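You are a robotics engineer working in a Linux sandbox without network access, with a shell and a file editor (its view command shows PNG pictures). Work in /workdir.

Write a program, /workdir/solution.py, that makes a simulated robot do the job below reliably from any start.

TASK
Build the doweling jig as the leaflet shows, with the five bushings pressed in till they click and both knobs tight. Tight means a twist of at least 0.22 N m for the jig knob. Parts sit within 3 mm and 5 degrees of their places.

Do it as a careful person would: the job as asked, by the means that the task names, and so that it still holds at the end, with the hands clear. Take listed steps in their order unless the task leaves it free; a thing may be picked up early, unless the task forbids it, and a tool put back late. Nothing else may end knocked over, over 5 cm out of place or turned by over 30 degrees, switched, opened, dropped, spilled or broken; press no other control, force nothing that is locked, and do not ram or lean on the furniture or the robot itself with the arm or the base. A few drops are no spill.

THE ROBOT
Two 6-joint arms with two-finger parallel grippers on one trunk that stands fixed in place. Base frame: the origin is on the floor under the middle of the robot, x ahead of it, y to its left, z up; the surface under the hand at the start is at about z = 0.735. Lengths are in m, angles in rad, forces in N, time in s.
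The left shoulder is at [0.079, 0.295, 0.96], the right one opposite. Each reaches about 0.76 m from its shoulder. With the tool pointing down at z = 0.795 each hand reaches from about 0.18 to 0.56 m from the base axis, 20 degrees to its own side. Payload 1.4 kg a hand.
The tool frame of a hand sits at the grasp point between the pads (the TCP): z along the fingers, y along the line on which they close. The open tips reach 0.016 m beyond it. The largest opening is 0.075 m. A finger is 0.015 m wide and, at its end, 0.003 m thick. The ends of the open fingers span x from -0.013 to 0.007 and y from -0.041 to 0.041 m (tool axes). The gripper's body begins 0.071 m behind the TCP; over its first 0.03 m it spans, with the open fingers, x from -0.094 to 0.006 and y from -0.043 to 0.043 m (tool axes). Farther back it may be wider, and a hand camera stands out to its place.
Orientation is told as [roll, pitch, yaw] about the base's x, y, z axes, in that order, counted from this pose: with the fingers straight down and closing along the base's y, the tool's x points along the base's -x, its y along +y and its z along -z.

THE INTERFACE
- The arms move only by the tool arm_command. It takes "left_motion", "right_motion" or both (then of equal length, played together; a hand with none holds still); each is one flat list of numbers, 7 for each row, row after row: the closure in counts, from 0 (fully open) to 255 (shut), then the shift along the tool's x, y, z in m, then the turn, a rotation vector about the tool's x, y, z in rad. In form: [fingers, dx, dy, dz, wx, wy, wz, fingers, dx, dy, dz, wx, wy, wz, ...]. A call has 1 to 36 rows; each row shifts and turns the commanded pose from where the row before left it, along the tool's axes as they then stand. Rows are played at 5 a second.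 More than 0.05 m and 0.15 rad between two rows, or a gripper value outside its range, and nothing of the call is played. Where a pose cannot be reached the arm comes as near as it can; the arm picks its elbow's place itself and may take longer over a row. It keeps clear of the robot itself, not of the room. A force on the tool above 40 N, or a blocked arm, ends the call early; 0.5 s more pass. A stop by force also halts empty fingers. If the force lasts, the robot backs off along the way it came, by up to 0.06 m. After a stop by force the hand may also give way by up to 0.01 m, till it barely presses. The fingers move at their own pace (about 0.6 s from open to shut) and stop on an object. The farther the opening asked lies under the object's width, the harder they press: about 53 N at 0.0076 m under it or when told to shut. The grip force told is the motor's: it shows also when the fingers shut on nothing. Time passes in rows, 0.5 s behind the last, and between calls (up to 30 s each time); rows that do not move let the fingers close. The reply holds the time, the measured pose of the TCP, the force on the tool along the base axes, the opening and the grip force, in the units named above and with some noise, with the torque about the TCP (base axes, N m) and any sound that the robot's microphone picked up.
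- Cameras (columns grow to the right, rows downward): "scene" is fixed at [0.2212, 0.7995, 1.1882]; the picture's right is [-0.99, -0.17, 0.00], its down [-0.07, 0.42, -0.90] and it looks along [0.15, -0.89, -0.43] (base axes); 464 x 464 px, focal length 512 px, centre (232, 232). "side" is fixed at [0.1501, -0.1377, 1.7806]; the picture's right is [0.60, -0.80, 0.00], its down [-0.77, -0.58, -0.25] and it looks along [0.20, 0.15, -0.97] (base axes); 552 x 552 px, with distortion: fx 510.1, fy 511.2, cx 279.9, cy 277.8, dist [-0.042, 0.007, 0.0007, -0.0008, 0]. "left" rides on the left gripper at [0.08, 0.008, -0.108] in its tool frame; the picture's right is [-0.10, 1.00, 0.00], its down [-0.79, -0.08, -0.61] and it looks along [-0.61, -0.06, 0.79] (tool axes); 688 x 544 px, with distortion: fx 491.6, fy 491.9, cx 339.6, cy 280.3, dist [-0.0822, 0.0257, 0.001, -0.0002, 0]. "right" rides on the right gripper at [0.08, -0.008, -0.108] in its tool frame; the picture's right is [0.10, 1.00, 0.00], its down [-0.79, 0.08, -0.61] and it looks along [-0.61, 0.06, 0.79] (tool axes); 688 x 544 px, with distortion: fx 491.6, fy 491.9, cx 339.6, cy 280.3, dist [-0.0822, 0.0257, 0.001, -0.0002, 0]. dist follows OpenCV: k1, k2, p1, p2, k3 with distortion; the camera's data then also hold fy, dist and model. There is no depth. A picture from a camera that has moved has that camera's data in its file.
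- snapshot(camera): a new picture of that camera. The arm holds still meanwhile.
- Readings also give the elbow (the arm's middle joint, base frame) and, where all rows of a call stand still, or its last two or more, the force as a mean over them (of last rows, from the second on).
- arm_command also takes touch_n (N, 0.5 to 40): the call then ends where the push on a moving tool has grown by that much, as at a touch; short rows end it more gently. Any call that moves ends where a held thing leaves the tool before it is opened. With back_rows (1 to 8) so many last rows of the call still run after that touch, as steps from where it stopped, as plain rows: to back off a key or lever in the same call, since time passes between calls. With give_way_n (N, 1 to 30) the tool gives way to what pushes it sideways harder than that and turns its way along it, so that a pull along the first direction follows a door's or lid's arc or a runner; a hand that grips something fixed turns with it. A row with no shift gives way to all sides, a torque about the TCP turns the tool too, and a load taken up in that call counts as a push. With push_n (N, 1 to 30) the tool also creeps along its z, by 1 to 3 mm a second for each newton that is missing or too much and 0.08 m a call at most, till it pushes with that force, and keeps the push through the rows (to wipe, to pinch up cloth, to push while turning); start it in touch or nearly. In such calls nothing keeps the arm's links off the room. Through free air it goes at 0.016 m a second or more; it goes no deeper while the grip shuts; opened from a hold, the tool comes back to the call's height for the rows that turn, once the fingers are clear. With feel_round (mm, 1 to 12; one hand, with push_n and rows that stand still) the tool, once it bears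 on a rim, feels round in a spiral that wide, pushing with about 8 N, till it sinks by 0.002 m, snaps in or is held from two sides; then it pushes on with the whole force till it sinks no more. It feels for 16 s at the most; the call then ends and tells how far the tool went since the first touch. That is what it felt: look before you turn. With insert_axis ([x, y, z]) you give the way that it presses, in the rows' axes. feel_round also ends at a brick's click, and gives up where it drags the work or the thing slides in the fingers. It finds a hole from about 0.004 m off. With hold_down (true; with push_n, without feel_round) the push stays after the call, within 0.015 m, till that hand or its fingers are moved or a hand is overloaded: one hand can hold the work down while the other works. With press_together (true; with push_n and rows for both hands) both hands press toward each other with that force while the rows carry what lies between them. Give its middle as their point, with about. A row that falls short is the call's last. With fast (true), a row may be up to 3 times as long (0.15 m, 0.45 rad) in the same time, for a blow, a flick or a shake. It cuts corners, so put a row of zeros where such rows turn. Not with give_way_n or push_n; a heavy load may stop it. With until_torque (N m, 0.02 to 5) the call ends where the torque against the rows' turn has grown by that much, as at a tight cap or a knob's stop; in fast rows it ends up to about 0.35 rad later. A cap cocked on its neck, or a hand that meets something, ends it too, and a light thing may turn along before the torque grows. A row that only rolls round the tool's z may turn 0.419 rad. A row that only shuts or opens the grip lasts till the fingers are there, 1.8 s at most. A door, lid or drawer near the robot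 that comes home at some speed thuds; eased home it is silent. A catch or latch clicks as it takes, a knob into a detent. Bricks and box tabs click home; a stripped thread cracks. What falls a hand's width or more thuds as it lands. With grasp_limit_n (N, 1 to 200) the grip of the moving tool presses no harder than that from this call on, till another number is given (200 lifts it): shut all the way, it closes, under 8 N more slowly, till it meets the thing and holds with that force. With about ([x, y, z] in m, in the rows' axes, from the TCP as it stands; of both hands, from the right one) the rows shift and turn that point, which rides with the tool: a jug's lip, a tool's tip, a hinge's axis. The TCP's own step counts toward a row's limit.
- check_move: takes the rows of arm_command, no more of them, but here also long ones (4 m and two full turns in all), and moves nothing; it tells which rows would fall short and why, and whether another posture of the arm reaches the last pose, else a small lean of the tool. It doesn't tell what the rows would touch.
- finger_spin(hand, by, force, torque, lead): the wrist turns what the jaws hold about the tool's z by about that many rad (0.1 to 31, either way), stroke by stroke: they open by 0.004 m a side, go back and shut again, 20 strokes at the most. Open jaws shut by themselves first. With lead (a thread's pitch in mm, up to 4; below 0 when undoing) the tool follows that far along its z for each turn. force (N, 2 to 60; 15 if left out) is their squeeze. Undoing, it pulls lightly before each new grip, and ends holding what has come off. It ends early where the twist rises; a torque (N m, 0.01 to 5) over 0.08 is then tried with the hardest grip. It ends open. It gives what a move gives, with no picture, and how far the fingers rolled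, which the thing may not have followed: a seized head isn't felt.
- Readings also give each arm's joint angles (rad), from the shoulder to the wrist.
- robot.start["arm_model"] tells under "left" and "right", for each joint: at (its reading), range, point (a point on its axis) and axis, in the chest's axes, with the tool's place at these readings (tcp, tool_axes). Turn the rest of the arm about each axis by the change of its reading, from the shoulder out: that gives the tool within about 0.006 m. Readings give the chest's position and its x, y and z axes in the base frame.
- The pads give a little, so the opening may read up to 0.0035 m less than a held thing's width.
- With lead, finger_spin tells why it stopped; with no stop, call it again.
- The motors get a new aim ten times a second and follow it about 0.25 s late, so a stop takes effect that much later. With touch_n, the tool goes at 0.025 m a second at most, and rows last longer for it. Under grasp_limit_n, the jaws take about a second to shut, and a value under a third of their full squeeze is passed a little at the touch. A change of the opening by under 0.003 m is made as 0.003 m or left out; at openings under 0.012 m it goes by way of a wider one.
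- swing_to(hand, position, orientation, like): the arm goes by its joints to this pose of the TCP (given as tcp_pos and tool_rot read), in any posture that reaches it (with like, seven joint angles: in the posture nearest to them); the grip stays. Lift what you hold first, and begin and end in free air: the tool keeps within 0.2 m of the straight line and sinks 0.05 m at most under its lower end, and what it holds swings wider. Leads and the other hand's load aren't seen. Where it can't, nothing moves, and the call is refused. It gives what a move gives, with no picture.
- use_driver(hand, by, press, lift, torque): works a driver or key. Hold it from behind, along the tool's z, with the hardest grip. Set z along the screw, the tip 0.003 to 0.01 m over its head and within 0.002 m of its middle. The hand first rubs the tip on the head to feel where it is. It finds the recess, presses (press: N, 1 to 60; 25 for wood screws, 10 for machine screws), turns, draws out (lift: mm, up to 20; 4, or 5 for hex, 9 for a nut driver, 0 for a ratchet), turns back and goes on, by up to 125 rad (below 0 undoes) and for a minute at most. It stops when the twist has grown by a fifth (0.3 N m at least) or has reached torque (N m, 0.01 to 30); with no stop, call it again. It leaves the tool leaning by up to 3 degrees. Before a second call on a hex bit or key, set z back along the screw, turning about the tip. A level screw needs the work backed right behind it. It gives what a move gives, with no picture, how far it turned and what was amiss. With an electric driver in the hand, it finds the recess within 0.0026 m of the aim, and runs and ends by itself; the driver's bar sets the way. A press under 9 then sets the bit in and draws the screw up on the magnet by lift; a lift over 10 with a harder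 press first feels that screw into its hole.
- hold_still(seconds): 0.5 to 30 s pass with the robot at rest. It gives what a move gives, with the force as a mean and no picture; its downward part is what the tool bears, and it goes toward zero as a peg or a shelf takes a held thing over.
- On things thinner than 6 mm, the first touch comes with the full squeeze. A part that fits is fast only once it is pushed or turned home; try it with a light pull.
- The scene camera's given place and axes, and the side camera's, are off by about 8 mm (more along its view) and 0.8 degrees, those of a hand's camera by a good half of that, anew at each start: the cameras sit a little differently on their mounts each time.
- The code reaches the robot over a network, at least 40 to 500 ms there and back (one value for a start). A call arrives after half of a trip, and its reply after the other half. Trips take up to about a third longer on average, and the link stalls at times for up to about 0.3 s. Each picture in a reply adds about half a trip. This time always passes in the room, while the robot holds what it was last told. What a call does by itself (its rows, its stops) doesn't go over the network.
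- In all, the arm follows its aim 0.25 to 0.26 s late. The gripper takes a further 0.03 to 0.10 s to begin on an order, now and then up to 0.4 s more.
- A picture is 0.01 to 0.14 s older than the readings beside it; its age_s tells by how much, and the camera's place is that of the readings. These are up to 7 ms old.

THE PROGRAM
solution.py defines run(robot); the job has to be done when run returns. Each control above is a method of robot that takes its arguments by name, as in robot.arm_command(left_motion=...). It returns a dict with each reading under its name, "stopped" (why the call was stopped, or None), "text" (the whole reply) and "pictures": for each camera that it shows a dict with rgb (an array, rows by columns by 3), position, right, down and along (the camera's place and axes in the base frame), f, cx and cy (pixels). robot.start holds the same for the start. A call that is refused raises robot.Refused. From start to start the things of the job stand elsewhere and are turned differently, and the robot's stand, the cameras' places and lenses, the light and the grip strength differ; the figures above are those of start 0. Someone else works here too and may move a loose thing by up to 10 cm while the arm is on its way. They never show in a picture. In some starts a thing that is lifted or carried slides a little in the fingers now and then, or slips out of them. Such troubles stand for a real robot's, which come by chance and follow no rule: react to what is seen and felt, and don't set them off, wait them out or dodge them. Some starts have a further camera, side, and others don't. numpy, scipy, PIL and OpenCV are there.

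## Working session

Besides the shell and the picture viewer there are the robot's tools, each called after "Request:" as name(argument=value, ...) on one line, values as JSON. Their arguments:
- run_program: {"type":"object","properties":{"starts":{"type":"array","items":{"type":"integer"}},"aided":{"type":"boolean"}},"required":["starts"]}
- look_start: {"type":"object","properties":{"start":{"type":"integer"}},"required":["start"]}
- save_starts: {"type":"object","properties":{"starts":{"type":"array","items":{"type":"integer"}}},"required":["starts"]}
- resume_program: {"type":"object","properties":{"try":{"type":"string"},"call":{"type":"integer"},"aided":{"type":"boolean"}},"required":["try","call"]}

Start 0 reads:
t: 0.0
left_tcp_pos: [0.3217, 0.2295, 1.0021]
left_tool_rot: [0.005, -0.002, -0.002]
left_force: [0.8, 0.3, -0.6]
left_torque: [0.0, -0.02, -0.01]
left_gripper_width: 0.0751
left_grasp_force: 0.1
left_joint angles: [0.229, 0.159, 0.0, 1.564, 1.415, 1.576, 0.227]
left_elbow: [0.1199, 0.2859, 1.2211]
right_tcp_pos: [0.287, -0.4222, 0.9605]
right_tool_rot: [-0.012, 0.004, -0.003]
right_force: [-0.3, 0.5, 0.1]
right_torque: [-0.05, 0.02, -0.01]
right_gripper_width: 0.0751
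right_grasp_force: 0.0
right_joint angles: [-0.417, 0.098, 0.0, 1.801, 1.241, 1.583, -0.415]
right_elbow: [0.102, -0.3189, 1.2228]
chest position: [-0.0001, -0.0, 0.9599]
chest axes: [[1.0, -0.0004, 0.0], [0.0004, 1.0, 0.0], [0.0, 0.0, 1.0]]
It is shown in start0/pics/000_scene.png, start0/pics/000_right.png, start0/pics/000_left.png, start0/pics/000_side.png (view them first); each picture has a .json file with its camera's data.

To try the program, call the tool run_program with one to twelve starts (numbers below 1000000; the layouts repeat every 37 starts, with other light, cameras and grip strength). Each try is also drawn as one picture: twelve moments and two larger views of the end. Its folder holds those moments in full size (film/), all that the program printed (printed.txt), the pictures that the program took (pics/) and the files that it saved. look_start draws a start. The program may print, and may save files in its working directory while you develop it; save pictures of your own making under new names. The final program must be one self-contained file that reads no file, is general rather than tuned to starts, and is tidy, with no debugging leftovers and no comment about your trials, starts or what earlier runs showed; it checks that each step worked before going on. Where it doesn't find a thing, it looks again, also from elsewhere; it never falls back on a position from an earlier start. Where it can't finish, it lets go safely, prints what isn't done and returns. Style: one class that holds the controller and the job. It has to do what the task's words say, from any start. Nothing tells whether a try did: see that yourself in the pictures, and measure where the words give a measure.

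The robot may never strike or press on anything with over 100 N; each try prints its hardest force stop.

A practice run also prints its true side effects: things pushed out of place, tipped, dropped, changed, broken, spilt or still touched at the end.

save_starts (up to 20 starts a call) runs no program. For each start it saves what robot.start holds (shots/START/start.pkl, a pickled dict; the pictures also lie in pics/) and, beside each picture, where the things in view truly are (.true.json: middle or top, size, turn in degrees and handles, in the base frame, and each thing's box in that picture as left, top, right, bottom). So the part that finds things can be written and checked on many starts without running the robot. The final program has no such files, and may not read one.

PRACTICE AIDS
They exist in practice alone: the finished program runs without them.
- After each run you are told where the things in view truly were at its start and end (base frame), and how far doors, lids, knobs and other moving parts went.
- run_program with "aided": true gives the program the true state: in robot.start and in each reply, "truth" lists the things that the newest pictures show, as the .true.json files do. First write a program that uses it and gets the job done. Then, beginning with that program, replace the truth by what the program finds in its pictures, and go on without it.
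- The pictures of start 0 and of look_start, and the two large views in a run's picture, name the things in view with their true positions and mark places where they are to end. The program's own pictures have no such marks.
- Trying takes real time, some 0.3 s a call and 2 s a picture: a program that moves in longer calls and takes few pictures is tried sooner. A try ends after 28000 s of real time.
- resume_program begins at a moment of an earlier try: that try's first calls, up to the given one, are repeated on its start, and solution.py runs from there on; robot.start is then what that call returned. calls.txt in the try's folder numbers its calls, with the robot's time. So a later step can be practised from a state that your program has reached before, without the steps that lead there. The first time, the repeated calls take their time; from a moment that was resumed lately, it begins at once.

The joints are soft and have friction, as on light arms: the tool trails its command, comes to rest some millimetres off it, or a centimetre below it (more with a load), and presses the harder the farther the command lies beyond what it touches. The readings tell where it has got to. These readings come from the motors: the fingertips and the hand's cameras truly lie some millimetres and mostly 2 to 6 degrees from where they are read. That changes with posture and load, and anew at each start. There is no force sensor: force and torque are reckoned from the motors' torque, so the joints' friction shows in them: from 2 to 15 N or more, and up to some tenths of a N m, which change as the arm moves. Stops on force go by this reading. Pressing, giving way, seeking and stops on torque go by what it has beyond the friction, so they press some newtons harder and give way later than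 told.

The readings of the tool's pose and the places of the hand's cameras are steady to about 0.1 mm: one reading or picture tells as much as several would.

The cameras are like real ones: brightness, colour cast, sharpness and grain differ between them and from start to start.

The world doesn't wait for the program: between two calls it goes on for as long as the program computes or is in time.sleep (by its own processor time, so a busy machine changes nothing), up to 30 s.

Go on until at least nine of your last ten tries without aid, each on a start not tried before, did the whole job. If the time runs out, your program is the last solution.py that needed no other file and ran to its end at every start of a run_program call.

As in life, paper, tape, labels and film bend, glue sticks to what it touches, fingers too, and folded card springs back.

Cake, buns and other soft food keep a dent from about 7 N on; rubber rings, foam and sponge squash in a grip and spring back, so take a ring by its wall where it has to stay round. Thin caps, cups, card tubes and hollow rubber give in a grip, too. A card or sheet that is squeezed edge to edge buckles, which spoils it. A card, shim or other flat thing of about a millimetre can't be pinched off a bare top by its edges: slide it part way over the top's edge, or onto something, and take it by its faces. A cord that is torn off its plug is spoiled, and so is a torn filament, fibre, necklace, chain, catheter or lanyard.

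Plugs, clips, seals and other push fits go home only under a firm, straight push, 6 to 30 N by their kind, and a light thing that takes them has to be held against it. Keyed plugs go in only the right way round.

```bash
cd /workdir; ls -laR . | head -50; nproc; free -g; python3 -c "import cv2, scipy, numpy; print(cv2.__version__, scipy.__version__, numpy.__version__)"
```

```text
.:
total 16
drwxr-xr-x  4 agent agent 4096 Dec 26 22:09 .
drwxr-xr-x 22 root  root  4096 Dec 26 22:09 ..
drwxr-xr-x  2 agent agent 4096 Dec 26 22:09 pics
drwxr-xr-x  3 agent agent 4096 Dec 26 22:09 start0

./pics:
total 8
drwxr-xr-x 2 agent agent 4096 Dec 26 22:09 .
drwxr-xr-x 4 agent agent 4096 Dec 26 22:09 ..

./start0:
total 12
drwxr-xr-x 3 agent agent 4096 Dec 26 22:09 .
drwxr-xr-x 4 agent agent 4096 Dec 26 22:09 ..
drwxr-xr-x 2 agent agent 4096 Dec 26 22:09 pics

./start0/pics:
total 1848
drwxr-xr-x 2 agent agent   4096 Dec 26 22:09 .
drwxr-xr-x 3 agent agent   4096 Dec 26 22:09 ..
-rw-r--r-- 1 agent agent    276 Jan  1  1970 000_left.json
-rw-r--r-- 1 agent agent 575624 Jan  1  1970 000_left.png
-rw-r--r-- 1 agent agent    277 Jan  1  1970 000_right.json
-rw-r--r-- 1 agent agent 463205 Jan  1  1970 000_right.png
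-rw-r--r-- 1 agent agent    199 Jan  1  1970 000_scene.json
-rw-r--r-- 1 agent agent 351988 Jan  1  1970 000_scene.png
-rw-r--r-- 1 agent agent    276 Jan  1  1970 000_side.json
-rw-r--r-- 1 agent agent 470019 Jan  1  1970 000_side.png
2
               total        used        free      shared  buff/cache   available
Mem:               3           0           3           0           0           3
Swap:              0           0           0
4.12.0 1.16.1 2.3.5
```

View /workdir/start0/pics/000_scene.png

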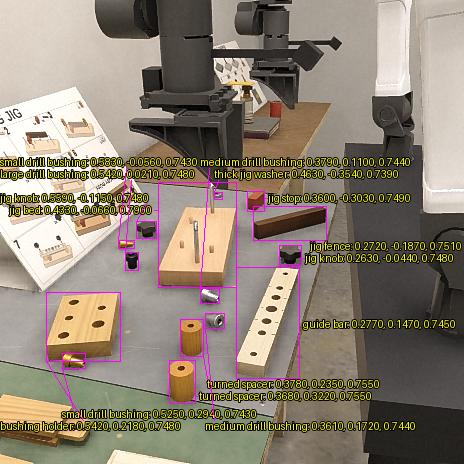

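View /workdir/start0/pics/000_right.png

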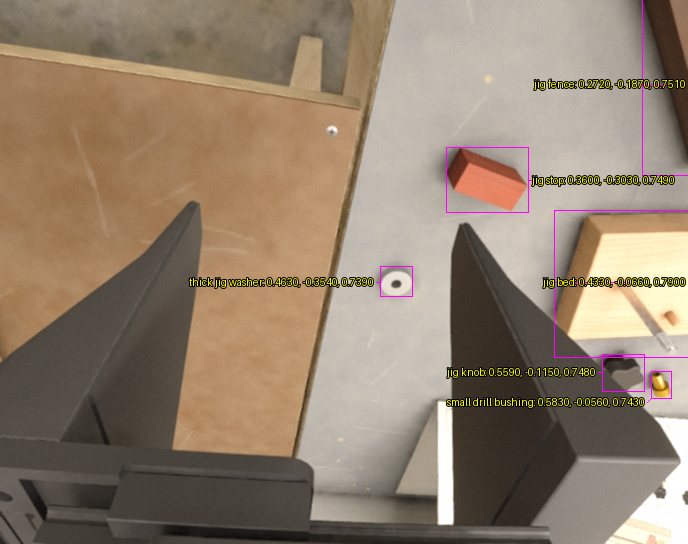

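View /workdir/start0/pics/000_left.png

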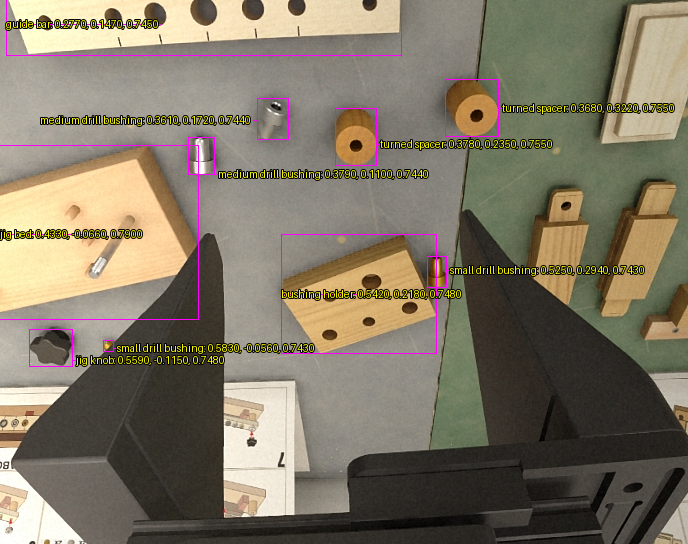

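View /workdir/start0/pics/000_side.png

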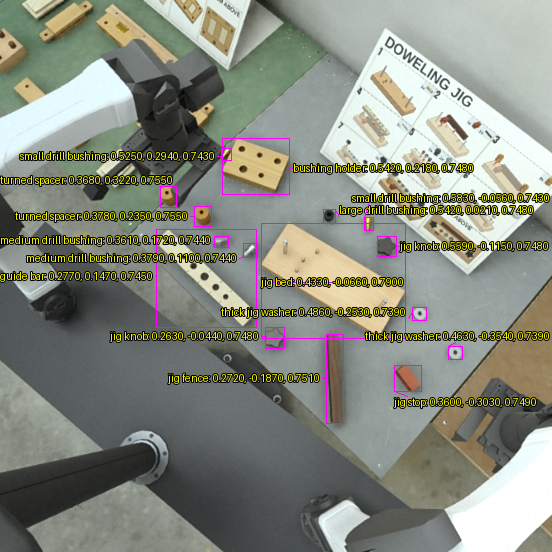

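Request:
save_starts(starts=[0,1,2,3,4,5,6,7,8,9,10,11,12,13,14,15,16,17,18,19])

```text
shots/0: start.pkl, pics/000_scene.true.json, pics/000_right.true.json, pics/000_left.true.json, pics/000_side.true.json
shots/1: start.pkl, pics/000_scene.true.json, pics/000_right.true.json, pics/000_left.true.json, pics/000_side.true.json
shots/2: start.pkl, pics/000_scene.true.json, pics/000_right.true.json, pics/000_left.true.json, pics/000_side.true.json
shots/3: start.pkl, pics/000_scene.true.json, pics/000_right.true.json, pics/000_left.true.json, pics/000_side.true.json
shots/4: start.pkl, pics/000_scene.true.json, pics/000_right.true.json, pics/000_left.true.json, pics/000_side.true.json
shots/5: start.pkl, pics/000_scene.true.json, pics/000_right.true.json, pics/000_left.true.json, pics/000_side.true.json
shots/6: start.pkl, pics/000_scene.true.json, pics/000_right.true.json, pics/000_left.true.json, pics/000_side.true.json
shots/7: start.pkl, pics/000_scene.true.json, pics/000_right.true.json, pics/000_left.true.json, pics/000_side.true.json
shots/8: start.pkl, pics/000_scene.true.json, pics/000_right.true.json, pics/000_left.true.json, pics/000_side.true.json
shots/9: start.pkl, pics/000_scene.true.json, pics/000_right.true.json, pics/000_left.true.json, pics/000_side.true.json
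shots/10: start.pkl, pics/000_scene.true.json, pics/000_right.true.json, pics/000_left.true.json, pics/000_side.true.json
shots/11: start.pkl, pics/000_scene.true.json, pics/000_right.true.json, pics/000_left.true.json, pics/000_side.true.json
shots/12: start.pkl, pics/000_scene.true.json, pics/000_right.true.json, pics/000_left.true.json, pics/000_side.true.json
shots/13: start.pkl, pics/000_scene.true.json, pics/000_right.true.json, pics/000_left.true.json, pics/000_side.true.json
shots/14: start.pkl, pics/000_scene.true.json, pics/000_right.true.json, pics/000_left.true.json, pics/000_side.true.json
shots/15: start.pkl, pics/000_scene.true.json, pics/000_right.true.json, pics/000_left.true.json, pics/000_side.true.json
shots/16: start.pkl, pics/000_scene.true.json, pics/000_right.true.json, pics/000_left.true.json, pics/000_side.true.json
shots/17: start.pkl, pics/000_scene.true.json, pics/000_right.true.json, pics/000_left.true.json, pics/000_side.true.json
shots/18: start.pkl, pics/000_scene.true.json, pics/000_right.true.json, pics/000_left.true.json, pics/000_side.true.json
shots/19: start.pkl, pics/000_scene.true.json, pics/000_right.true.json, pics/000_left.true.json, pics/000_side.true.json
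```

```bash
cd /workdir; cat start0/pics/*.json; ls shots shots/0 shots/0/*; cat shots/0/pics/*side.true.json
```

```text
{"position": [0.2418, 0.2378, 1.1102], "right": [0.0998, 0.995, 0.0047], "down": [0.7848, -0.0816, 0.6144], "along": [0.6117, -0.0576, -0.7891], "f": 491.6, "cx": 339.6, "cy": 280.3, "fy": 491.9, "dist": [-0.0822, 0.0257, 0.001, -0.0002, 0], "model": "radial", "age_s": 0.024}{"position": [0.207, -0.4293, 1.0681], "right": [-0.0946, 0.9955, -0.0111], "down": [0.7885, 0.0818, 0.6096], "along": [0.6077, 0.0489, -0.7926], "f": 491.6, "cx": 339.6, "cy": 280.3, "fy": 491.9, "dist": [-0.0822, 0.0257, 0.001, -0.0002, 0], "model": "radial", "age_s": 0.017}{"position": [0.2212, 0.7995, 1.1882], "right": [-0.9859, -0.1673, 0.0], "down": [-0.0717, 0.4225, -0.9035], "along": [0.1511, -0.8908, -0.4285], "f": 511.8, "cx": 232.0, "cy": 232.0, "age_s": 0.022}{"position": [0.1501, -0.1377, 1.7806], "right": [0.6033, -0.7975, 0.0], "down": [-0.7716, -0.5837, -0.2529], "along": [0.2017, 0.1526, -0.9675], "f": 510.1, "cx": 279.9, "cy": 277.8, "fy": 511.2, "dist": [-0.042, 0.007, 0.0007, -0.0008, 0], "model": "radial", "age_s": 0.049}shots/0/start.pkl

shots:
0
1
10
11
12
13
14
15
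16
17
18
19
2
3
4
5
6
7
8
9

shots/0:
pics
start.pkl

shots/0/pics:
000_left.json
000_left.png
000_left.true.json
000_right.json
000_right.png
000_right.true.json
000_scene.json
000_scene.png
000_scene.true.json
000_side.json
000_side.png
000_side.true.json
{"time_s": 0.0, "things": [{"name": "jig bed", "centre": [0.433, -0.066, 0.79], "size": [0.28, 0.11, 0.109], "yaw": -85.0, "tilt": 0, "foot_top_z": [0.735, 0.844], "box": [261, 223, 405, 338]}, {"name": "jig fence", "centre": [0.272, -0.187, 0.751], "size": [0.17, 0.02, 0.032], "yaw": -141.0, "tilt": 0, "foot_top_z": [0.735, 0.767], "box": [326, 334, 343, 423]}, {"name": "jig stop", "centre": [0.36, -0.303, 0.749], "size": [0.022, 0.048, 0.028], "yaw": 163.0, "tilt": 0, "foot_top_z": [0.735, 0.763], "box": [394, 365, 421, 391]}, {"name": "guide bar", "centre": [0.277, 0.147, 0.745], "size": [0.26, 0.038, 0.02], "yaw": -96.0, "tilt": 0, "foot_top_z": [0.735, 0.755], "box": [156, 229, 256, 327]}, {"name": "turned spacer", "centre": [0.378, 0.235, 0.755], "size": [0.03, 0.03, 0.04], "yaw": 60.0, "tilt": 0, "foot_top_z": [0.735, 0.775], "box": [194, 206, 211, 226]}, {"name": "thick jig washer", "centre": [0.486, -0.253, 0.739], "size": [0.026, 0.026, 0.008], "yaw": -164.0, "tilt": 0, "foot_top_z": [0.735, 0.743], "box": [412, 307, 426, 320]}, {"name": "turned spacer", "centre": [0.368, 0.322, 0.755], "size": [0.03, 0.03, 0.04], "yaw": -2.0, "tilt": 0, "foot_top_z": [0.735, 0.775], "box": [160, 186, 176, 207]}, {"name": "thick jig washer", "centre": [0.463, -0.354, 0.739], "size": [0.026, 0.026, 0.008], "yaw": -36.0, "tilt": 0, "foot_top_z": [0.735, 0.743], "box": [448, 346, 462, 359]}, {"name": "small drill bushing", "centre": [0.525, 0.294, 0.743], "size": [0.017, 0.017, 0.027], "yaw": 178.0, "tilt": 79, "foot_top_z": [0.732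, 0.754], "box": [221, 148, 231, 160]}, {"name": "medium drill bushing", "centre": [0.361, 0.172, 0.744], "size": [0.02, 0.02, 0.027], "yaw": -35.0, "tilt": 79, "foot_top_z": [0.732, 0.757], "box": [214, 236, 228, 247]}, {"name": "large drill bushing", "centre": [0.542, 0.021, 0.748], "size": [0.023, 0.023, 0.027], "yaw": -114.0, "tilt": 0, "foot_top_z": [0.735, 0.762], "box": [323, 209, 335, 223]}, {"name": "medium drill bushing", "centre": [0.379, 0.11, 0.744], "size": [0.02, 0.02, 0.027], "yaw": 168.0, "tilt": 79, "foot_top_z": [0.732, 0.757], "box": [243, 243, 257, 257]}, {"name": "small drill bushing", "centre": [0.583, -0.056, 0.743], "size": [0.017, 0.017, 0.027], "yaw": -147.0, "tilt": 79, "foot_top_z": [0.732, 0.754], "box": [364, 217, 373, 230]}, {"name": "jig knob", "centre": [0.263, -0.044, 0.748], "size": [0.04, 0.038, 0.026], "yaw": 93.0, "tilt": 0, "foot_top_z": [0.735, 0.761], "box": [265, 327, 284, 348]}, {"name": "jig knob", "centre": [0.559, -0.115, 0.748], "size": [0.04, 0.038, 0.026], "yaw": 19.0, "tilt": 0, "foot_top_z": [0.735, 0.761], "box": [377, 236, 396, 256]}, {"name": "bushing holder", "centre": [0.542, 0.218, 0.748], "size": [0.124, 0.084, 0.026], "yaw": -74.0, "tilt": 0, "foot_top_z": [0.735, 0.761], "box": [222, 138, 289, 194]}]}
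```

Request:
save_starts(starts=[20,21,22,23,24,25,26,27,28,29,30,31,32,33,34,35,36])

```text
shots/20: start.pkl, pics/000_scene.true.json, pics/000_right.true.json, pics/000_left.true.json, pics/000_side.true.json
shots/21: start.pkl, pics/000_scene.true.json, pics/000_right.true.json, pics/000_left.true.json, pics/000_side.true.json
shots/22: start.pkl, pics/000_scene.true.json, pics/000_right.true.json, pics/000_left.true.json, pics/000_side.true.json
shots/23: start.pkl, pics/000_scene.true.json, pics/000_right.true.json, pics/000_left.true.json, pics/000_side.true.json
shots/24: start.pkl, pics/000_scene.true.json, pics/000_right.true.json, pics/000_left.true.json, pics/000_side.true.json
shots/25: start.pkl, pics/000_scene.true.json, pics/000_right.true.json, pics/000_left.true.json, pics/000_side.true.json
shots/26: start.pkl, pics/000_scene.true.json, pics/000_right.true.json, pics/000_left.true.json, pics/000_side.true.json
shots/27: start.pkl, pics/000_scene.true.json, pics/000_right.true.json, pics/000_left.true.json, pics/000_side.true.json
shots/28: start.pkl, pics/000_scene.true.json, pics/000_right.true.json, pics/000_left.true.json, pics/000_side.true.json
shots/29: start.pkl, pics/000_scene.true.json, pics/000_right.true.json, pics/000_left.true.json, pics/000_side.true.json
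shots/30: start.pkl, pics/000_scene.true.json, pics/000_right.true.json, pics/000_left.true.json, pics/000_side.true.json
shots/31: start.pkl, pics/000_scene.true.json, pics/000_right.true.json, pics/000_left.true.json, pics/000_side.true.json
shots/32: start.pkl, pics/000_scene.true.json, pics/000_right.true.json, pics/000_left.true.json, pics/000_side.true.json
shots/33: start.pkl, pics/000_scene.true.json, pics/000_right.true.json, pics/000_left.true.json, pics/000_side.true.json
shots/34: start.pkl, pics/000_scene.true.json, pics/000_right.true.json, pics/000_left.true.json, pics/000_side.true.json
shots/35: start.pkl, pics/000_scene.true.json, pics/000_right.true.json, pics/000_left.true.json, pics/000_side.true.json
shots/36: start.pkl, pics/000_scene.true.json, pics/000_right.true.json, pics/000_left.true.json, pics/000_side.true.json
```

```bash
cd /workdir; python3 -c "
import pickle, numpy as np
d=pickle.load(open('shots/0/start.pkl','rb'))
for k,v in d.items():
    if k=='pictures':
        for c,p in v.items(): print(c,{a:(b if a!='rgb' else b.shape) for a,b in p.items()})
    else: print(k,v)
"
```

```text
stopped None
text t: 0.0
left_tcp_pos: [0.3217, 0.2295, 1.0021]
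left_tool_rot: [0.005, -0.002, -0.002]
left_force: [0.8, 0.3, -0.6]
left_torque: [0.0, -0.02, -0.01]
left_gripper_width: 0.0751
left_grasp_force: 0.1
left_joint angles: [0.229, 0.159, 0.0, 1.564, 1.415, 1.576, 0.227]
left_elbow: [0.1199, 0.2859, 1.2211]
right_tcp_pos: [0.287, -0.4222, 0.9605]
right_tool_rot: [-0.012, 0.004, -0.003]
right_force: [-0.3, 0.5, 0.1]
right_torque: [-0.05, 0.02, -0.01]
right_gripper_width: 0.0751
right_grasp_force: 0.0
right_joint angles: [-0.417, 0.098, 0.0, 1.801, 1.241, 1.583, -0.415]
right_elbow: [0.102, -0.3189, 1.2228]
chest position: [-0.0001, -0.0, 0.9599]
chest axes: [[1.0, -0.0004, 0.0], [0.0004, 1.0, 0.0], [0.0, 0.0, 1.0]]
t 0.0
left_tcp_pos [0.3217, 0.2295, 1.0021]
left_tool_rot [0.005, -0.002, -0.002]
left_force [0.8, 0.3, -0.6]
left_torque [0.0, -0.02, -0.01]
left_gripper_width 0.0751
left_grasp_force 0.1
left_joint angles [0.229, 0.159, 0.0, 1.564, 1.415, 1.576, 0.227]
left_elbow [0.1199, 0.2859, 1.2211]
right_tcp_pos [0.287, -0.4222, 0.9605]
right_tool_rot [-0.012, 0.004, -0.003]
right_force [-0.3, 0.5, 0.1]
right_torque [-0.05, 0.02, -0.01]
right_gripper_width 0.0751
right_grasp_force 0.0
right_joint angles [-0.417, 0.098, 0.0, 1.801, 1.241, 1.583, -0.415]
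right_elbow [0.102, -0.3189, 1.2228]
chest position [-0.0001, -0.0, 0.9599]
chest axes [[1.0, -0.0004, 0.0], [0.0004, 1.0, 0.0], [0.0, 0.0, 1.0]]
scene {'position': array([0.2212, 0.7995, 1.1882]), 'right': array([-0.9859, -0.1673,  0.    ]), 'down': array([-0.0717,  0.4225, -0.9035]), 'along': array([ 0.1511, -0.8908, -0.4285]), 'f': 511.8, 'cx': 232.0, 'cy': 232.0, 'age_s': 0.022, 'rgb': (464, 464, 3)}
right {'position': array([ 0.207 , -0.4293,  1.0681]), 'right': array([-0.0946,  0.9955, -0.0111]), 'down': array([0.7885, 0.0818, 0.6096]), 'along': array([ 0.6077,  0.0489, -0.7926]), 'f': 491.6, 'cx': 339.6, 'cy': 280.3, 'fy': 491.9, 'dist': array([-0.0822,  0.0257,  0.001 , -0.0002,  0.    ]), 'model': 'radial', 'age_s': 0.017, 'rgb': (544, 688, 3)}
left {'position': array([0.2418, 0.2378, 1.1102]), 'right': array([0.0998, 0.995 , 0.0047]), 'down': array([ 0.7848, -0.0816,  0.6144]), 'along': array([ 0.6117, -0.0576, -0.7891]), 'f': 491.6, 'cx': 339.6, 'cy': 280.3, 'fy': 491.9, 'dist': array([-0.0822,  0.0257,  0.001 , -0.0002,  0.    ]), 'model': 'radial', 'age_s': 0.024, 'rgb': (544, 688, 3)}
side {'position': array([ 0.1501, -0.1377,  1.7806]), 'right': array([ 0.6033, -0.7975,  0.    ]), 'down': array([-0.7716, -0.5837, -0.2529]), 'along': array([ 0.2017,  0.1526, -0.9675]), 'f': 510.1, 'cx': 279.9, 'cy': 277.8, 'fy': 511.2, 'dist': array([-0.042 ,  0.007 ,  0.0007, -0.0008,  0.    ]), 'model': 'radial', 'age_s': 0.049, 'rgb': (552, 552, 3)}
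arm_model {'left': {'at': [0.22881, 0.15952, 0.0, 1.56451, 1.41616, 1.57568, 0.22672], 'range': [[-2.58309, 3.01942], [-1.53589, 2.05949], [0.0, 0.0], [0.03491, 3.05433], [-1.53589, 1.53589], [0.03491, 3.10669], [-2.05949, 2.05949]], 'point': [[0.06, 0.3, -0.0409], [0.0795, 0.2954, 0.0], [0.0795, 0.2954, 0.0], [0.1203, 0.2859, 0.2606], [0.365, 0.2289, 0.2826], [0.4036, 0.22, 0.2086], [0.3652, 0.2291, 0.1733]], 'axis': [[0.0, 0.0, -1.0], [0.2269, 0.9739, 0.0], [0.0, 0.0, 0.0], [0.2269, 0.9739, 0.0], [0.2269, 0.9739, 0.0], [0.9739, -0.2269, 0.0015], [-0.0026, -0.0044, 1.0]], 'slides': [False, False, False, False, False, False, False], 'tcp': [0.3216, 0.2298, 0.0422], 'tool_axes': [[-1.0, 0.0022, -0.0026], [0.0022, 1.0, 0.0045], [0.0026, 0.0044, -1.0]]}, 'right': {'at': [-0.41748, 0.09739, 0.0, 1.80101, 1.2411, 1.58232, -0.41469], 'range': [[-2.58309, 3.01942], [-1.53589, 2.05949], [0.0, 0.0], [0.03491, 3.05433], [-1.53589, 1.53589], [0.03491, 3.10669], [-2.05949, 2.05949]], 'point': [[0.06, -0.3, -0.0409], [0.0783, -0.3081, 0.0], [0.0783, -0.3081, 0.0], [0.1018, -0.3185, 0.2627], [0.3315, -0.4204, 0.2407], [0.3677, -0.4365, 0.1668], [0.3315, -0.4209, 0.1314]], 'axis': [[0.0, 0.0, 1.0], [0.4054, 0.9141, 0.0], [0.0, 0.0, 0.0], [0.4054, 0.9141, 0.0], [0.4054, 0.9141, 0.0], [-0.9141, 0.4054, -0.002], [-0.0029, -0.0114, -0.9999]], 'slides': [False, False, False, False, False, False, False], 'tcp': [0.2871, -0.4222, 0.0005], 'tool_axes': [[-1.0, 0.0028, 0.0028], [0.0027, 0.9999, -0.0114], [-0.0029, -0.0114, -0.9999]]}}
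```

```bash
cd /workdir; mkdir -p tmp; cat > tmp/mont.py <<'E'
import pickle, numpy as np, cv2, sys
def load(s): return pickle.load(open(f'shots/{s}/start.pkl','rb'))
for s in range(37):
    d=load(s); print(s,[k for k in ('scene','side','left','right') if k in d], d['left_tcp_pos'], d['right_tcp_pos'], d['chest position'], d['scene']['position'], d.get('side',{}).get('position'), d['scene']['rgb'].shape, d['left']['rgb'].shape, d['left']['f'], d['side']['rgb'].shape if 'side' in d else None)
ims=[load(s)['side']['rgb'] for s in range(6)]
ims=[cv2.resize(i,(552,552)) for i in ims]
m=np.vstack([np.hstack(ims[:3]),np.hstack(ims[3:])])
cv2.imwrite('tmp/m.png',m[...,::-1])
E
python3 tmp/mont.py
```

```text
Traceback (most recent call last):
  File "/workdir/tmp/mont.py", line 4, in <module>
    d=load(s); print(s,[k for k in ('scene','side','left','right') if k in d], d['left_tcp_pos'], d['right_tcp_pos'], d['chest position'], d['scene']['position'], d.get('side',{}).get('position'), d['scene']['rgb'].shape, d['left']['rgb'].shape, d['left']['f'], d['side']['rgb'].shape if 'side' in d else None)
                                                                                                                                           ~^^^^^^^^^
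KeyError: 'scene'
```

View /workdir/tmp/m.png

```text
The path /workdir/tmp/m.png does not exist. Please provide a valid path.
```

```bash
cd /workdir; cat > tmp/mont.py <<'E'
import pickle, numpy as np, cv2, sys
def load(s): return pickle.load(open(f'shots/{s}/start.pkl','rb'))
for s in range(37):
    d=load(s); P=d['pictures']; print(s,list(P), d['left_tcp_pos'], d['right_tcp_pos'], d['chest position'], P['scene']['position'], P.get('side',{}).get('position'), P['scene']['rgb'].shape, P['left']['rgb'].shape, P['left']['f'], P['side']['rgb'].shape if 'side' in P else None)
ims=[load(s)['pictures']['side']['rgb'] for s in range(1,7)]
ims=[cv2.resize(i,(552,552)) for i in ims]
m=np.vstack([np.hstack(ims[:3]),np.hstack(ims[3:])])
cv2.imwrite('tmp/m.png',m[...,::-1])
E
python3 tmp/mont.py
```

```text
0 ['scene', 'right', 'left', 'side'] [0.3217, 0.2295, 1.0021] [0.287, -0.4222, 0.9605] [-0.0001, -0.0, 0.9599] [0.2212 0.7995 1.1882] [ 0.1501 -0.1377  1.7806] (464, 464, 3) (544, 688, 3) 491.6 (552, 552, 3)
1 ['scene', 'right', 'left', 'side'] [0.2841, 0.4264, 0.9607] [0.3304, -0.2154, 0.994] [0.0001, -0.0, 0.96] [ 0.6092 -1.1898  1.3464] [0.1205 0.4608 1.6446] (464, 464, 3) (544, 688, 3) 491.6 (552, 552, 3)
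2 ['scene', 'right', 'left', 'side'] [0.3057, 0.2508, 0.9621] [0.3231, -0.0856, 0.9624] [-0.0, -0.0001, 0.9602] [-0.0736  0.7223  1.0742] [0.0443 0.097  1.7061] (464, 464, 3) (544, 688, 3) 491.6 (552, 552, 3)
3 ['scene', 'right', 'left', 'side'] [0.2468, 0.4793, 0.9864] [0.277, -0.4472, 0.9852] [-0.0001, -0.0, 0.96] [0.02   1.6218 1.2296] [ 0.2246 -0.2732  1.7951] (464, 464, 3) (544, 688, 3) 491.6 (552, 552, 3)
4 ['scene', 'right', 'left', 'side'] [0.2675, 0.0585, 0.9624] [0.3113, -0.2419, 1.0271] [-0.0, -0.0, 0.96] [0.0824 0.6037 1.0962] [ 0.4952 -0.1249  1.8043] (464, 464, 3) (544, 688, 3) 491.6 (552, 552, 3)
5 ['scene', 'right', 'left', 'side'] [0.3525, 0.1798, 0.9626] [0.2581, -0.0879, 1.0138] [-0.0001, 0.0, 0.9599] [0.0532 0.762  1.0605] [ 0.5689 -0.216   1.7704] (464, 464, 3) (544, 688, 3) 491.6 (552, 552, 3)
6 ['scene', 'right', 'left', 'side'] [0.3097, 0.1272, 1.0038] [0.2728, -0.4481, 0.9601] [-0.0001, 0.0001, 0.9599] [0.1485 0.7199 1.0693] [ 0.0664 -0.0937  1.7416] (464, 464, 3) (544, 688, 3) 491.6 (552, 552, 3)
7 ['scene', 'right', 'left', 'side'] [0.2622, 0.0743, 0.9926] [0.235, -0.4923, 1.0086] [-0.0, -0.0001, 0.96] [ 0.0417 -0.9111  1.0742] [ 0.2546 -0.3621  1.7363] (464, 464, 3) (544, 688, 3) 491.6 (552, 552, 3)
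8 ['scene', 'right', 'left', 'side'] [0.307, 0.1344, 0.9623] [0.2866, -0.1706, 1.0163] [0.0002, -0.0001, 0.96] [ 0.0081 -0.875   1.2036] [ 0.6736 -0.1538  1.7598] (464, 464, 3) (544, 688, 3) 491.6 (552, 552, 3)
9 ['scene', 'right', 'left', 'side'] [0.2909, 0.2668, 1.0081] [0.2967, -0.4033, 0.9586] [0.0001, 0.0, 0.9599] [0.1635 0.7825 1.1063] [0.1248 0.2075 1.7273] (464, 464, 3) (544, 688, 3) 491.6 (552, 552, 3)
10 ['scene', 'right', 'left', 'side'] [0.2602, 0.0817, 1.0219] [0.2852, -0.1734, 1.0071] [-0.0001, -0.0, 0.9601] [ 0.0776 -0.9874  1.0664] [ 0.5973 -0.368   1.7237] (464, 464, 3) (544, 688, 3) 491.6 (552, 552, 3)
11 ['scene', 'right', 'left', 'side'] [0.2777, 0.4377, 0.992] [0.3507, -0.1806, 0.9624] [0.0001, -0.0001, 0.9601] [-0.1178 -1.2117  1.2353] [0.5227 0.1337 1.8412] (464, 464, 3) (544, 688, 3) 491.6 (552, 552, 3)
12 ['scene', 'right', 'left', 'side'] [0.3361, 0.206, 0.9622] [0.3096, -0.1237, 0.9624] [0.0, -0.0, 0.9601] [0.173  0.8345 1.0841] [ 0.3272 -0.1268  1.7868] (464, 464, 3) (544, 688, 3) 491.6 (552, 552, 3)
13 ['scene', 'right', 'left', 'side'] [0.2657, 0.0658, 1.0087] [0.3211, -0.228, 0.9623] [0.0001, -0.0001, 0.96] [0.0239 0.6043 1.1464] [ 0.6778 -0.1432  1.7206] (464, 464, 3) (544, 688, 3) 491.6 (552, 552, 3)
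14 ['scene', 'right', 'left', 'side'] [0.2611, 0.0782, 1.005] [0.2998, -0.1467, 0.9624] [-0.0001, -0.0001, 0.9601] [-0.1079 -1.5286  1.5356] [ 0.6047 -0.2686  2.0785] (464, 464, 3) (544, 688, 3) 491.6 (552, 552, 3)
15 ['scene', 'right', 'left', 'side'] [0.2726, 0.0235, 0.9628] [0.3, -0.2559, 0.9623] [0.0, -0.0, 0.96] [-0.0597 -1.2515  1.1464] [ 0.6224 -0.267   2.0772] (464, 464, 3) (544, 688, 3) 491.6 (552, 552, 3)
16 ['scene', 'right', 'left', 'side'] [0.2712, 0.0377, 0.9858] [0.2896, -0.2637, 0.9623] [-0.0001, -0.0001, 0.96] [-0.1016 -0.9081  1.1231] [ 0.1313 -0.2889  1.7614] (464, 464, 3) (544, 688, 3) 491.6 (552, 552, 3)
17 ['scene', 'right', 'left', 'side'] [0.2961, 0.4109, 0.9615] [0.3515, -0.2354, 0.9634] [0.0001, 0.0001, 0.96] [-0.0594 -1.2364  1.3163] [0.2566 0.279  1.8022] (464, 464, 3) (544, 688, 3) 491.6 (552, 552, 3)
18 ['scene', 'right', 'left', 'side'] [0.2781, 0.4386, 0.9612] [0.3469, -0.1867, 0.9619] [-0.0002, -0.0001, 0.9599] [-0.121  -1.1019  1.4468] [0.1059 0.0832 2.1776] (464, 464, 3) (544, 688, 3) 491.6 (552, 552, 3)
19 ['scene', 'right', 'left', 'side'] [0.2976, 0.1513, 1.0217] [0.2604, -0.4652, 0.9615] [-0.0, -0.0002, 0.9598] [-0.0063  0.9239  1.3637] [ 0.1213 -0.1951  1.718 ] (464, 464, 3) (544, 688, 3) 491.6 (552, 552, 3)
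20 ['scene', 'right', 'left', 'side'] [0.2822, 0.1782, 0.9993] [0.2622, -0.0723, 0.9823] [-0.0001, 0.0001, 0.96] [0.1442 0.7555 1.2299] [ 0.4591 -0.2938  1.7257] (464, 464, 3) (544, 688, 3) 491.6 (552, 552, 3)
21 ['scene', 'right', 'left', 'side'] [0.3236, 0.0867, 0.962] [0.247, -0.4842, 0.9614] [0.0001, 0.0001, 0.9601] [0.3235 0.6619 1.1173] [ 0.217  -0.3638  1.7172] (464, 464, 3) (544, 688, 3) 491.6 (552, 552, 3)
22 ['scene', 'right', 'left', 'side'] [0.3105, 0.1249, 0.962] [0.3426, -0.1945, 0.9621] [-0.0, -0.0001, 0.96] [0.2918 0.7088 1.1034] [ 0.501  -0.2502  2.1393] (464, 464, 3) (544, 688, 3) 491.6 (552, 552, 3)
23 ['scene', 'right', 'left', 'side'] [0.3004, 0.1434, 0.9624] [0.2984, -0.1487, 1.0038] [0.0, 0.0001, 0.9598] [ 0.039  -0.8951  1.0678] [ 0.4097 -0.2692  1.7834] (464, 464, 3) (544, 688, 3) 491.6 (552, 552, 3)
24 ['scene', 'right', 'left', 'side'] [0.306, 0.248, 0.9619] [0.2885, -0.423, 0.96] [0.0001, -0.0, 0.9601] [0.6893 0.6848 1.269 ] [-0.1219 -0.3085  2.064 ] (464, 464, 3) (544, 688, 3) 491.6 (552, 552, 3)
25 ['scene', 'right', 'left', 'side'] [0.3142, 0.2373, 0.9618] [0.2944, -0.4136, 0.9601] [0.0001, -0.0001, 0.9599] [0.1155 1.1488 1.2502] [ 0.1884 -0.043   1.8125] (464, 464, 3) (544, 688, 3) 491.6 (552, 552, 3)
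26 ['scene', 'right', 'left', 'side'] [0.3482, 0.1872, 0.9623] [0.2873, -0.4235, 0.9899] [0.0001, 0.0001, 0.9599] [-0.0706  1.4114  1.4227] [ 0.1472 -0.136   1.7427] (464, 464, 3) (544, 688, 3) 491.6 (552, 552, 3)
27 ['scene', 'right', 'left', 'side'] [0.2935, 0.4147, 0.9874] [0.3263, -0.2768, 0.9624] [0.0001, 0.0, 0.9599] [ 0.2244 -1.0074  1.2448] [0.1124 0.0696 2.2003] (464, 464, 3) (544, 688, 3) 491.6 (552, 552, 3)
28 ['scene', 'right', 'left', 'side'] [0.2989, 0.4009, 0.9582] [0.3231, -0.2267, 0.9625] [0.0003, 0.0, 0.9599] [-0.1067 -1.203   1.1289] [ 0.259  -0.3351  1.7914] (464, 464, 3) (544, 688, 3) 491.6 (552, 552, 3)
29 ['scene', 'right', 'left', 'side'] [0.3134, 0.1113, 0.9623] [0.2513, -0.1043, 1.0243] [-0.0001, 0.0, 0.9601] [-0.0365 -0.8589  1.276 ] [ 0.1935 -0.0094  1.7922] (464, 464, 3) (544, 688, 3) 491.6 (552, 552, 3)
30 ['scene', 'right', 'left', 'side'] [0.2896, 0.4166, 0.9875] [0.3463, -0.2669, 0.9877] [-0.0001, 0.0001, 0.9598] [-0.1409 -1.2254  1.2291] [0.2331 0.0191 1.8718] (464, 464, 3) (544, 688, 3) 491.6 (552, 552, 3)
31 ['scene', 'right', 'left', 'side'] [0.2676, 0.0566, 0.9625] [0.2888, -0.2683, 0.9878] [0.0001, 0.0002, 0.9599] [0.0935 0.6187 1.1643] [ 0.6619 -0.1864  1.7037] (464, 464, 3) (544, 688, 3) 491.6 (552, 552, 3)
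32 ['scene', 'right', 'left', 'side'] [0.2689, 0.2865, 0.9895] [0.3055, -0.3814, 0.958] [-0.0, 0.0, 0.9601] [0.106  0.7919 1.124 ] [0.0316 0.1985 1.7152] (464, 464, 3) (544, 688, 3) 491.6 (552, 552, 3)
33 ['scene', 'right', 'left', 'side'] [0.2808, 0.4342, 0.9608] [0.2874, -0.1697, 0.998] [-0.0, -0.0, 0.9601] [ 0.0279 -0.8617  1.2438] [ 0.1725 -0.2342  1.8243] (464, 464, 3) (544, 688, 3) 491.6 (552, 552, 3)
34 ['scene', 'right', 'left', 'side'] [0.3059, 0.1306, 0.9962] [0.2601, -0.4642, 0.9619] [0.0, 0.0, 0.9599] [0.2274 0.7228 1.1662] [ 0.2669 -0.339   1.7868] (464, 464, 3) (544, 688, 3) 491.6 (552, 552, 3)
35 ['scene', 'right', 'left', 'side'] [0.2697, 0.0471, 0.9623] [0.2353, -0.4917, 0.9989] [-0.0002, -0.0, 0.9599] [0.1069 0.654  1.2513] [ 0.0766 -0.171   1.7663] (464, 464, 3) (544, 688, 3) 491.6 (552, 552, 3)
36 ['scene', 'right', 'left', 'side'] [0.3216, 0.0946, 0.9631] [0.3218, -0.2279, 0.9632] [0.0, -0.0003, 0.9602] [-0.105  -0.8411  1.2733] [ 0.2267 -0.2111  1.7915] (464, 464, 3) (544, 688, 3) 491.6 (552, 552, 3)
```

View /workdir/tmp/m.png

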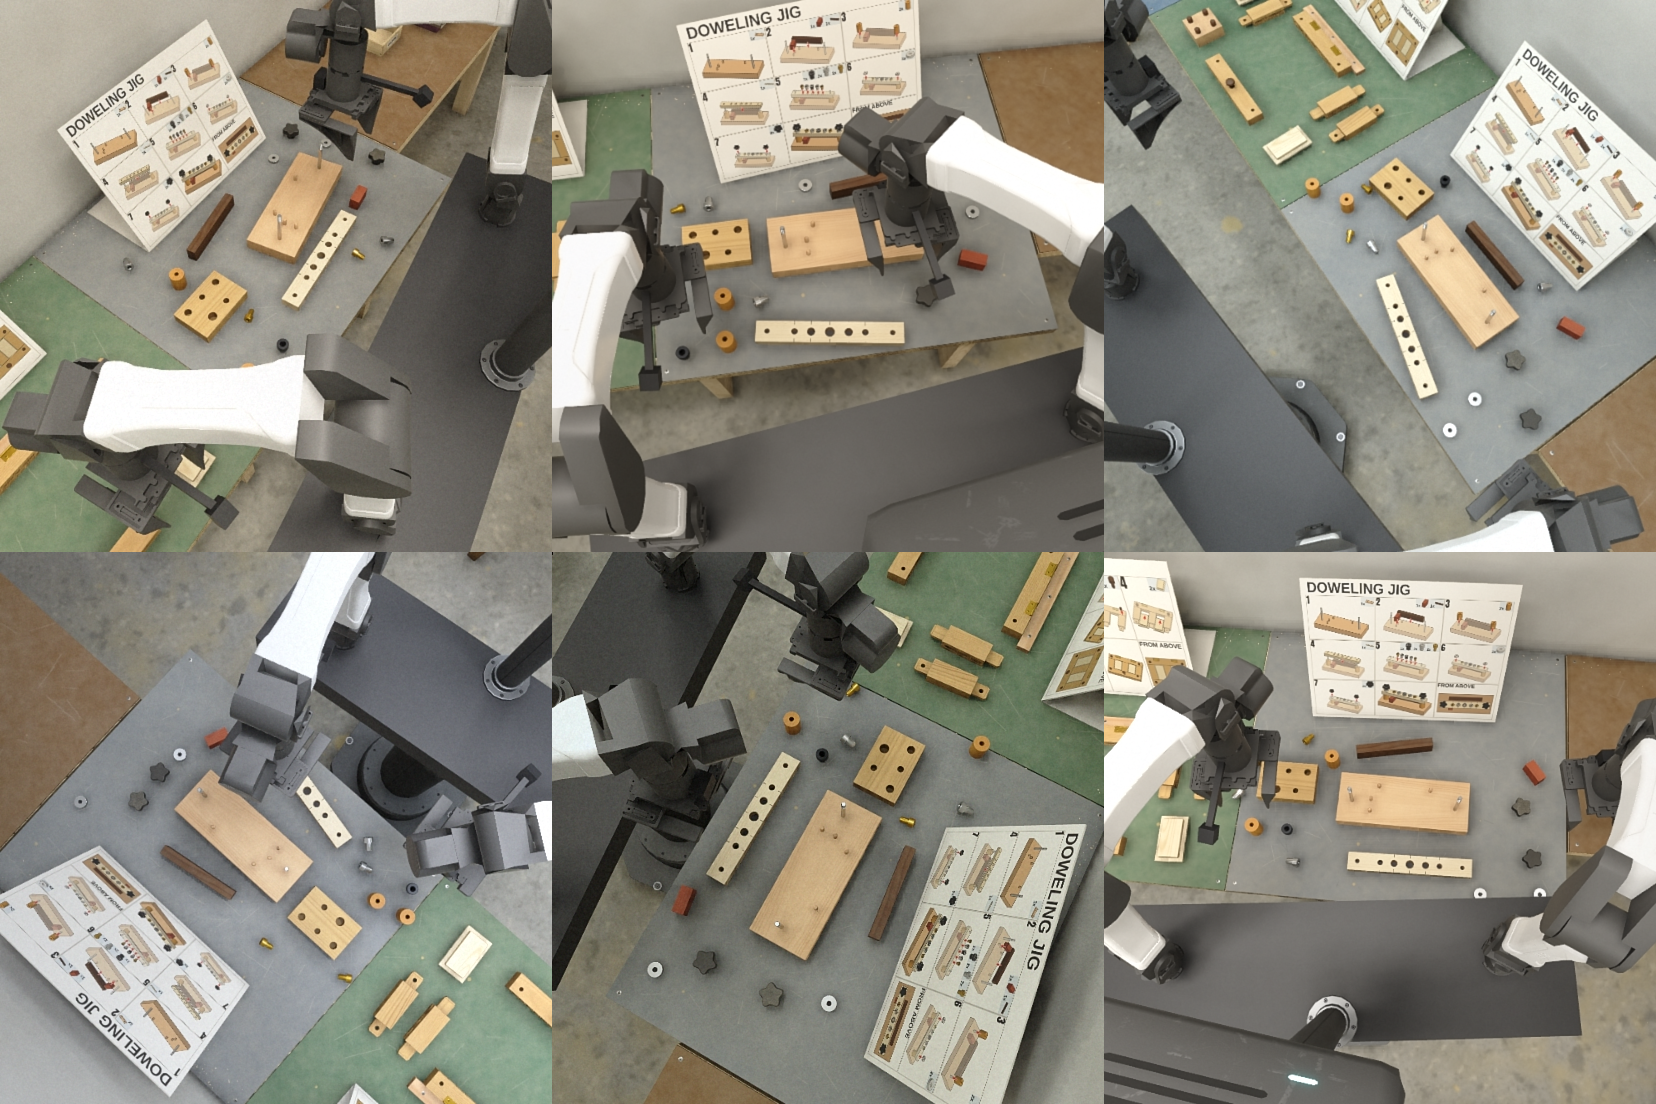

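```bash
cd /workdir; cat > tmp/tab.py <<'E'
import json, glob, numpy as np, collections
T={}
for s in range(37):
    th={}
    for f in glob.glob(f'shots/{s}/pics/*.true.json'):
        for t in json.load(open(f))['things']:
            th[(t['name'],tuple(t['centre']))]=t
    T[s]=list(th.values())
import pickle; pickle.dump(T,open('tmp/T.pkl','wb'))
by=collections.defaultdict(list)
for s,l in T.items():
    for t in l: by[t['name']].append((s,t))
for n,l in by.items():
    c=np.array([t['centre'] for s,t in l])
    print(n,len(l),'min',c.min(0),'max',c.max(0),'sizes',set(tuple(t['size']) for s,t in l),'tilts',collections.Counter(t['tilt'] for s,t in l), set(k for s,t in l for k in t))
    if n in('jig bed','jig fence','guide bar','bushing holder','jig stop'): print('   yaws',[t['yaw'] for s,t in l])
print([len(l) for l in T.values()])
import matplotlib
E
python3 tmp/tab.py
```

```text
jig bed 37 min [ 0.382 -0.24   0.79 ] max [ 0.582 -0.04   0.79 ] sizes {(0.28, 0.11, 0.109)} tilts Counter({0: 37}) {'tilt', 'name', 'size', 'yaw', 'centre', 'box', 'foot_top_z'}
   yaws [-85.0, -86.0, -97.0, -97.0, -97.0, -97.0, -96.0, -97.0, -97.0, -97.0, -97.0, -97.0, -97.0, -97.0, -97.0, -97.0, -97.0, 94.0, -97.0, -97.0, -97.0, -97.0, -97.0, -97.0, -97.0, -97.0, -96.0, -97.0, -97.0, -97.0, -97.0, -96.0, -97.0, -97.0, -96.0, -97.0, 76.0]
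jig fence 37 min [ 0.272 -0.454  0.751] max [0.683 0.043 0.751] sizes {(0.17, 0.02, 0.032)} tilts Counter({0: 37}) {'tilt', 'name', 'size', 'yaw', 'centre', 'box', 'foot_top_z'}
   yaws [-141.0, -87.0, 90.0, -96.0, -88.0, -91.0, -85.0, -96.0, -108.0, 80.0, -97.0, -88.0, -91.0, -95.0, -101.0, -78.0, -98.0, -82.0, 92.0, -96.0, -92.0, -94.0, -95.0, 90.0, 72.0, 75.0, -94.0, -105.0, -88.0, 79.0, -92.0, 92.0, 98.0, 97.0, -85.0, 84.0, -36.0]
jig stop 37 min [ 0.203 -0.526  0.749] max [ 0.69  -0.221  0.749] sizes {(0.022, 0.048, 0.028)} tilts Counter({0: 37}) {'tilt', 'name', 'size', 'yaw', 'centre', 'box', 'foot_top_z'}
   yaws [163.0, 1.0, 151.0, -162.0, -119.0, 3.0, 121.0, -178.0, 21.0, -127.0, 88.0, -20.0, 76.0, 46.0, 111.0, 87.0, -56.0, 97.0, 137.0, -81.0, -19.0, -58.0, 22.0, -166.0, 80.0, -13.0, -28.0, -77.0, -117.0, 51.0, -107.0, 89.0, 67.0, -27.0, 152.0, -124.0, 177.0]
guide bar 37 min [ 0.247 -0.227  0.745] max [0.424 0.147 0.745] sizes {(0.26, 0.038, 0.02)} tilts Counter({0: 37}) {'tilt', 'name', 'size', 'yaw', 'centre', 'box', 'foot_top_z'}
   yaws [-96.0, 88.0, -105.0, 69.0, -109.0, -98.0, -95.0, -95.0, -94.0, -90.0, -88.0, -94.0, -104.0, -98.0, -98.0, -96.0, -98.0, -98.0, -89.0, -94.0, 87.0, -98.0, 92.0, -94.0, -88.0, -110.0, -103.0, -91.0, -98.0, -98.0, -98.0, -97.0, -95.0, -96.0, -97.0, -96.0, -98.0]
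turned spacer 74 min [ 0.243 -0.305  0.755] max [0.676 0.322 0.755] sizes {(0.03, 0.03, 0.04)} tilts Counter({0: 74}) {'tilt', 'name', 'size', 'yaw', 'centre', 'box', 'foot_top_z'}
thick jig washer 74 min [ 0.179 -0.561  0.739] max [0.675 0.027 0.739] sizes {(0.026, 0.026, 0.008)} tilts Counter({0: 74}) {'tilt', 'name', 'size', 'yaw', 'centre', 'box', 'foot_top_z'}
small drill bushing 74 min [ 0.233 -0.281  0.743] max [0.649 0.324 0.743] sizes {(0.017, 0.017, 0.027)} tilts Counter({79: 74}) {'tilt', 'name', 'size', 'yaw', 'centre', 'box', 'foot_top_z'}
medium drill bushing 74 min [ 0.204 -0.258  0.744] max [0.718 0.305 0.744] sizes {(0.02, 0.02, 0.027)} tilts Counter({79: 74}) {'tilt', 'name', 'size', 'yaw', 'centre', 'box', 'foot_top_z'}
large drill bushing 37 min [ 0.296 -0.276  0.748] max [0.725 0.313 0.748] sizes {(0.023, 0.023, 0.027)} tilts Counter({0: 37}) {'tilt', 'name', 'size', 'yaw', 'centre', 'box', 'foot_top_z'}
jig knob 73 min [ 0.186 -0.596  0.748] max [ 0.64  -0.02   0.748] sizes {(0.04, 0.038, 0.026)} tilts Counter({0: 73}) {'tilt', 'name', 'size', 'yaw', 'centre', 'box', 'foot_top_z'}
bushing holder 26 min [0.428 0.043 0.748] max [0.578 0.218 0.748] sizes {(0.124, 0.084, 0.026)} tilts Counter({0: 26}) {'tilt', 'name', 'size', 'yaw', 'centre', 'box', 'foot_top_z'}
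   yaws [-74.0, -97.0, -97.0, -96.0, -97.0, -97.0, -97.0, -97.0, -97.0, -85.0, -88.0, -97.0, -97.0, -97.0, -97.0, -97.0, -97.0, -97.0, -97.0, -97.0, -109.0, -97.0, -96.0, -96.0, -97.0, -97.0]
raised panel 6 min [0.316 0.26  0.746] max [0.516 0.46  0.746] sizes {(0.06, 0.1, 0.022)} tilts Counter({0: 6}) {'tilt', 'name', 'size', 'yaw', 'centre', 'box', 'foot_top_z'}
knob stile 6 min [0.365 0.477 0.756] max [0.465 0.527 0.756] sizes {(0.22, 0.04, 0.043)} tilts Counter({0: 6}) {'tilt', 'name', 'size', 'yaw', 'centre', 'box', 'foot_top_z'}
[16, 16, 16, 16, 16, 16, 16, 16, 16, 16, 16, 16, 16, 16, 16, 16, 16, 16, 16, 16, 16, 16, 16, 16, 16, 16, 16, 16, 16, 16, 16, 16, 16, 16, 16, 16, 16]Traceback (most recent call last):
  File "/workdir/tmp/tab.py", line 18, in <module>
    import matplotlib
ModuleNotFoundError: No module named 'matplotlib'
```

Request:
look_start(start=6)

```text
t: 0.0
left_tcp_pos: [0.3097, 0.1272, 1.0038]
left_tool_rot: [0.002, -0.007, -0.004]
left_force: [0.4, -0.4, 0.1]
left_torque: [0.0, 0.01, -0.02]
left_gripper_width: 0.075
left_grasp_force: 0.0
left_joint angles: [0.534, 0.265, 0.0, 1.428, 1.443, 1.576, 0.532]
left_elbow: [0.1371, 0.2551, 1.2149]
right_tcp_pos: [0.2728, -0.4481, 0.9601]
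right_tool_rot: [-0.009, 0.002, -0.003]
right_force: [0.3, 0.0, -0.7]
right_torque: [0.0, -0.01, 0.02]
right_gripper_width: 0.075
right_grasp_force: 0.0
right_joint angles: [-0.518, 0.094, 0.0, 1.806, 1.239, 1.58, -0.515]
right_elbow: [0.099, -0.3221, 1.2229]
chest position: [-0.0001, 0.0001, 0.9599]
chest axes: [[1.0, 0.0, 0.0], [0.0, 1.0, 0.0], [0.0, 0.0, 1.0]]
pictures: runs/003_start6/pics/000_scene.png, runs/003_start6/pics/000_right.png, runs/003_start6/pics/000_left.png, runs/003_start6/pics/000_side.png
```

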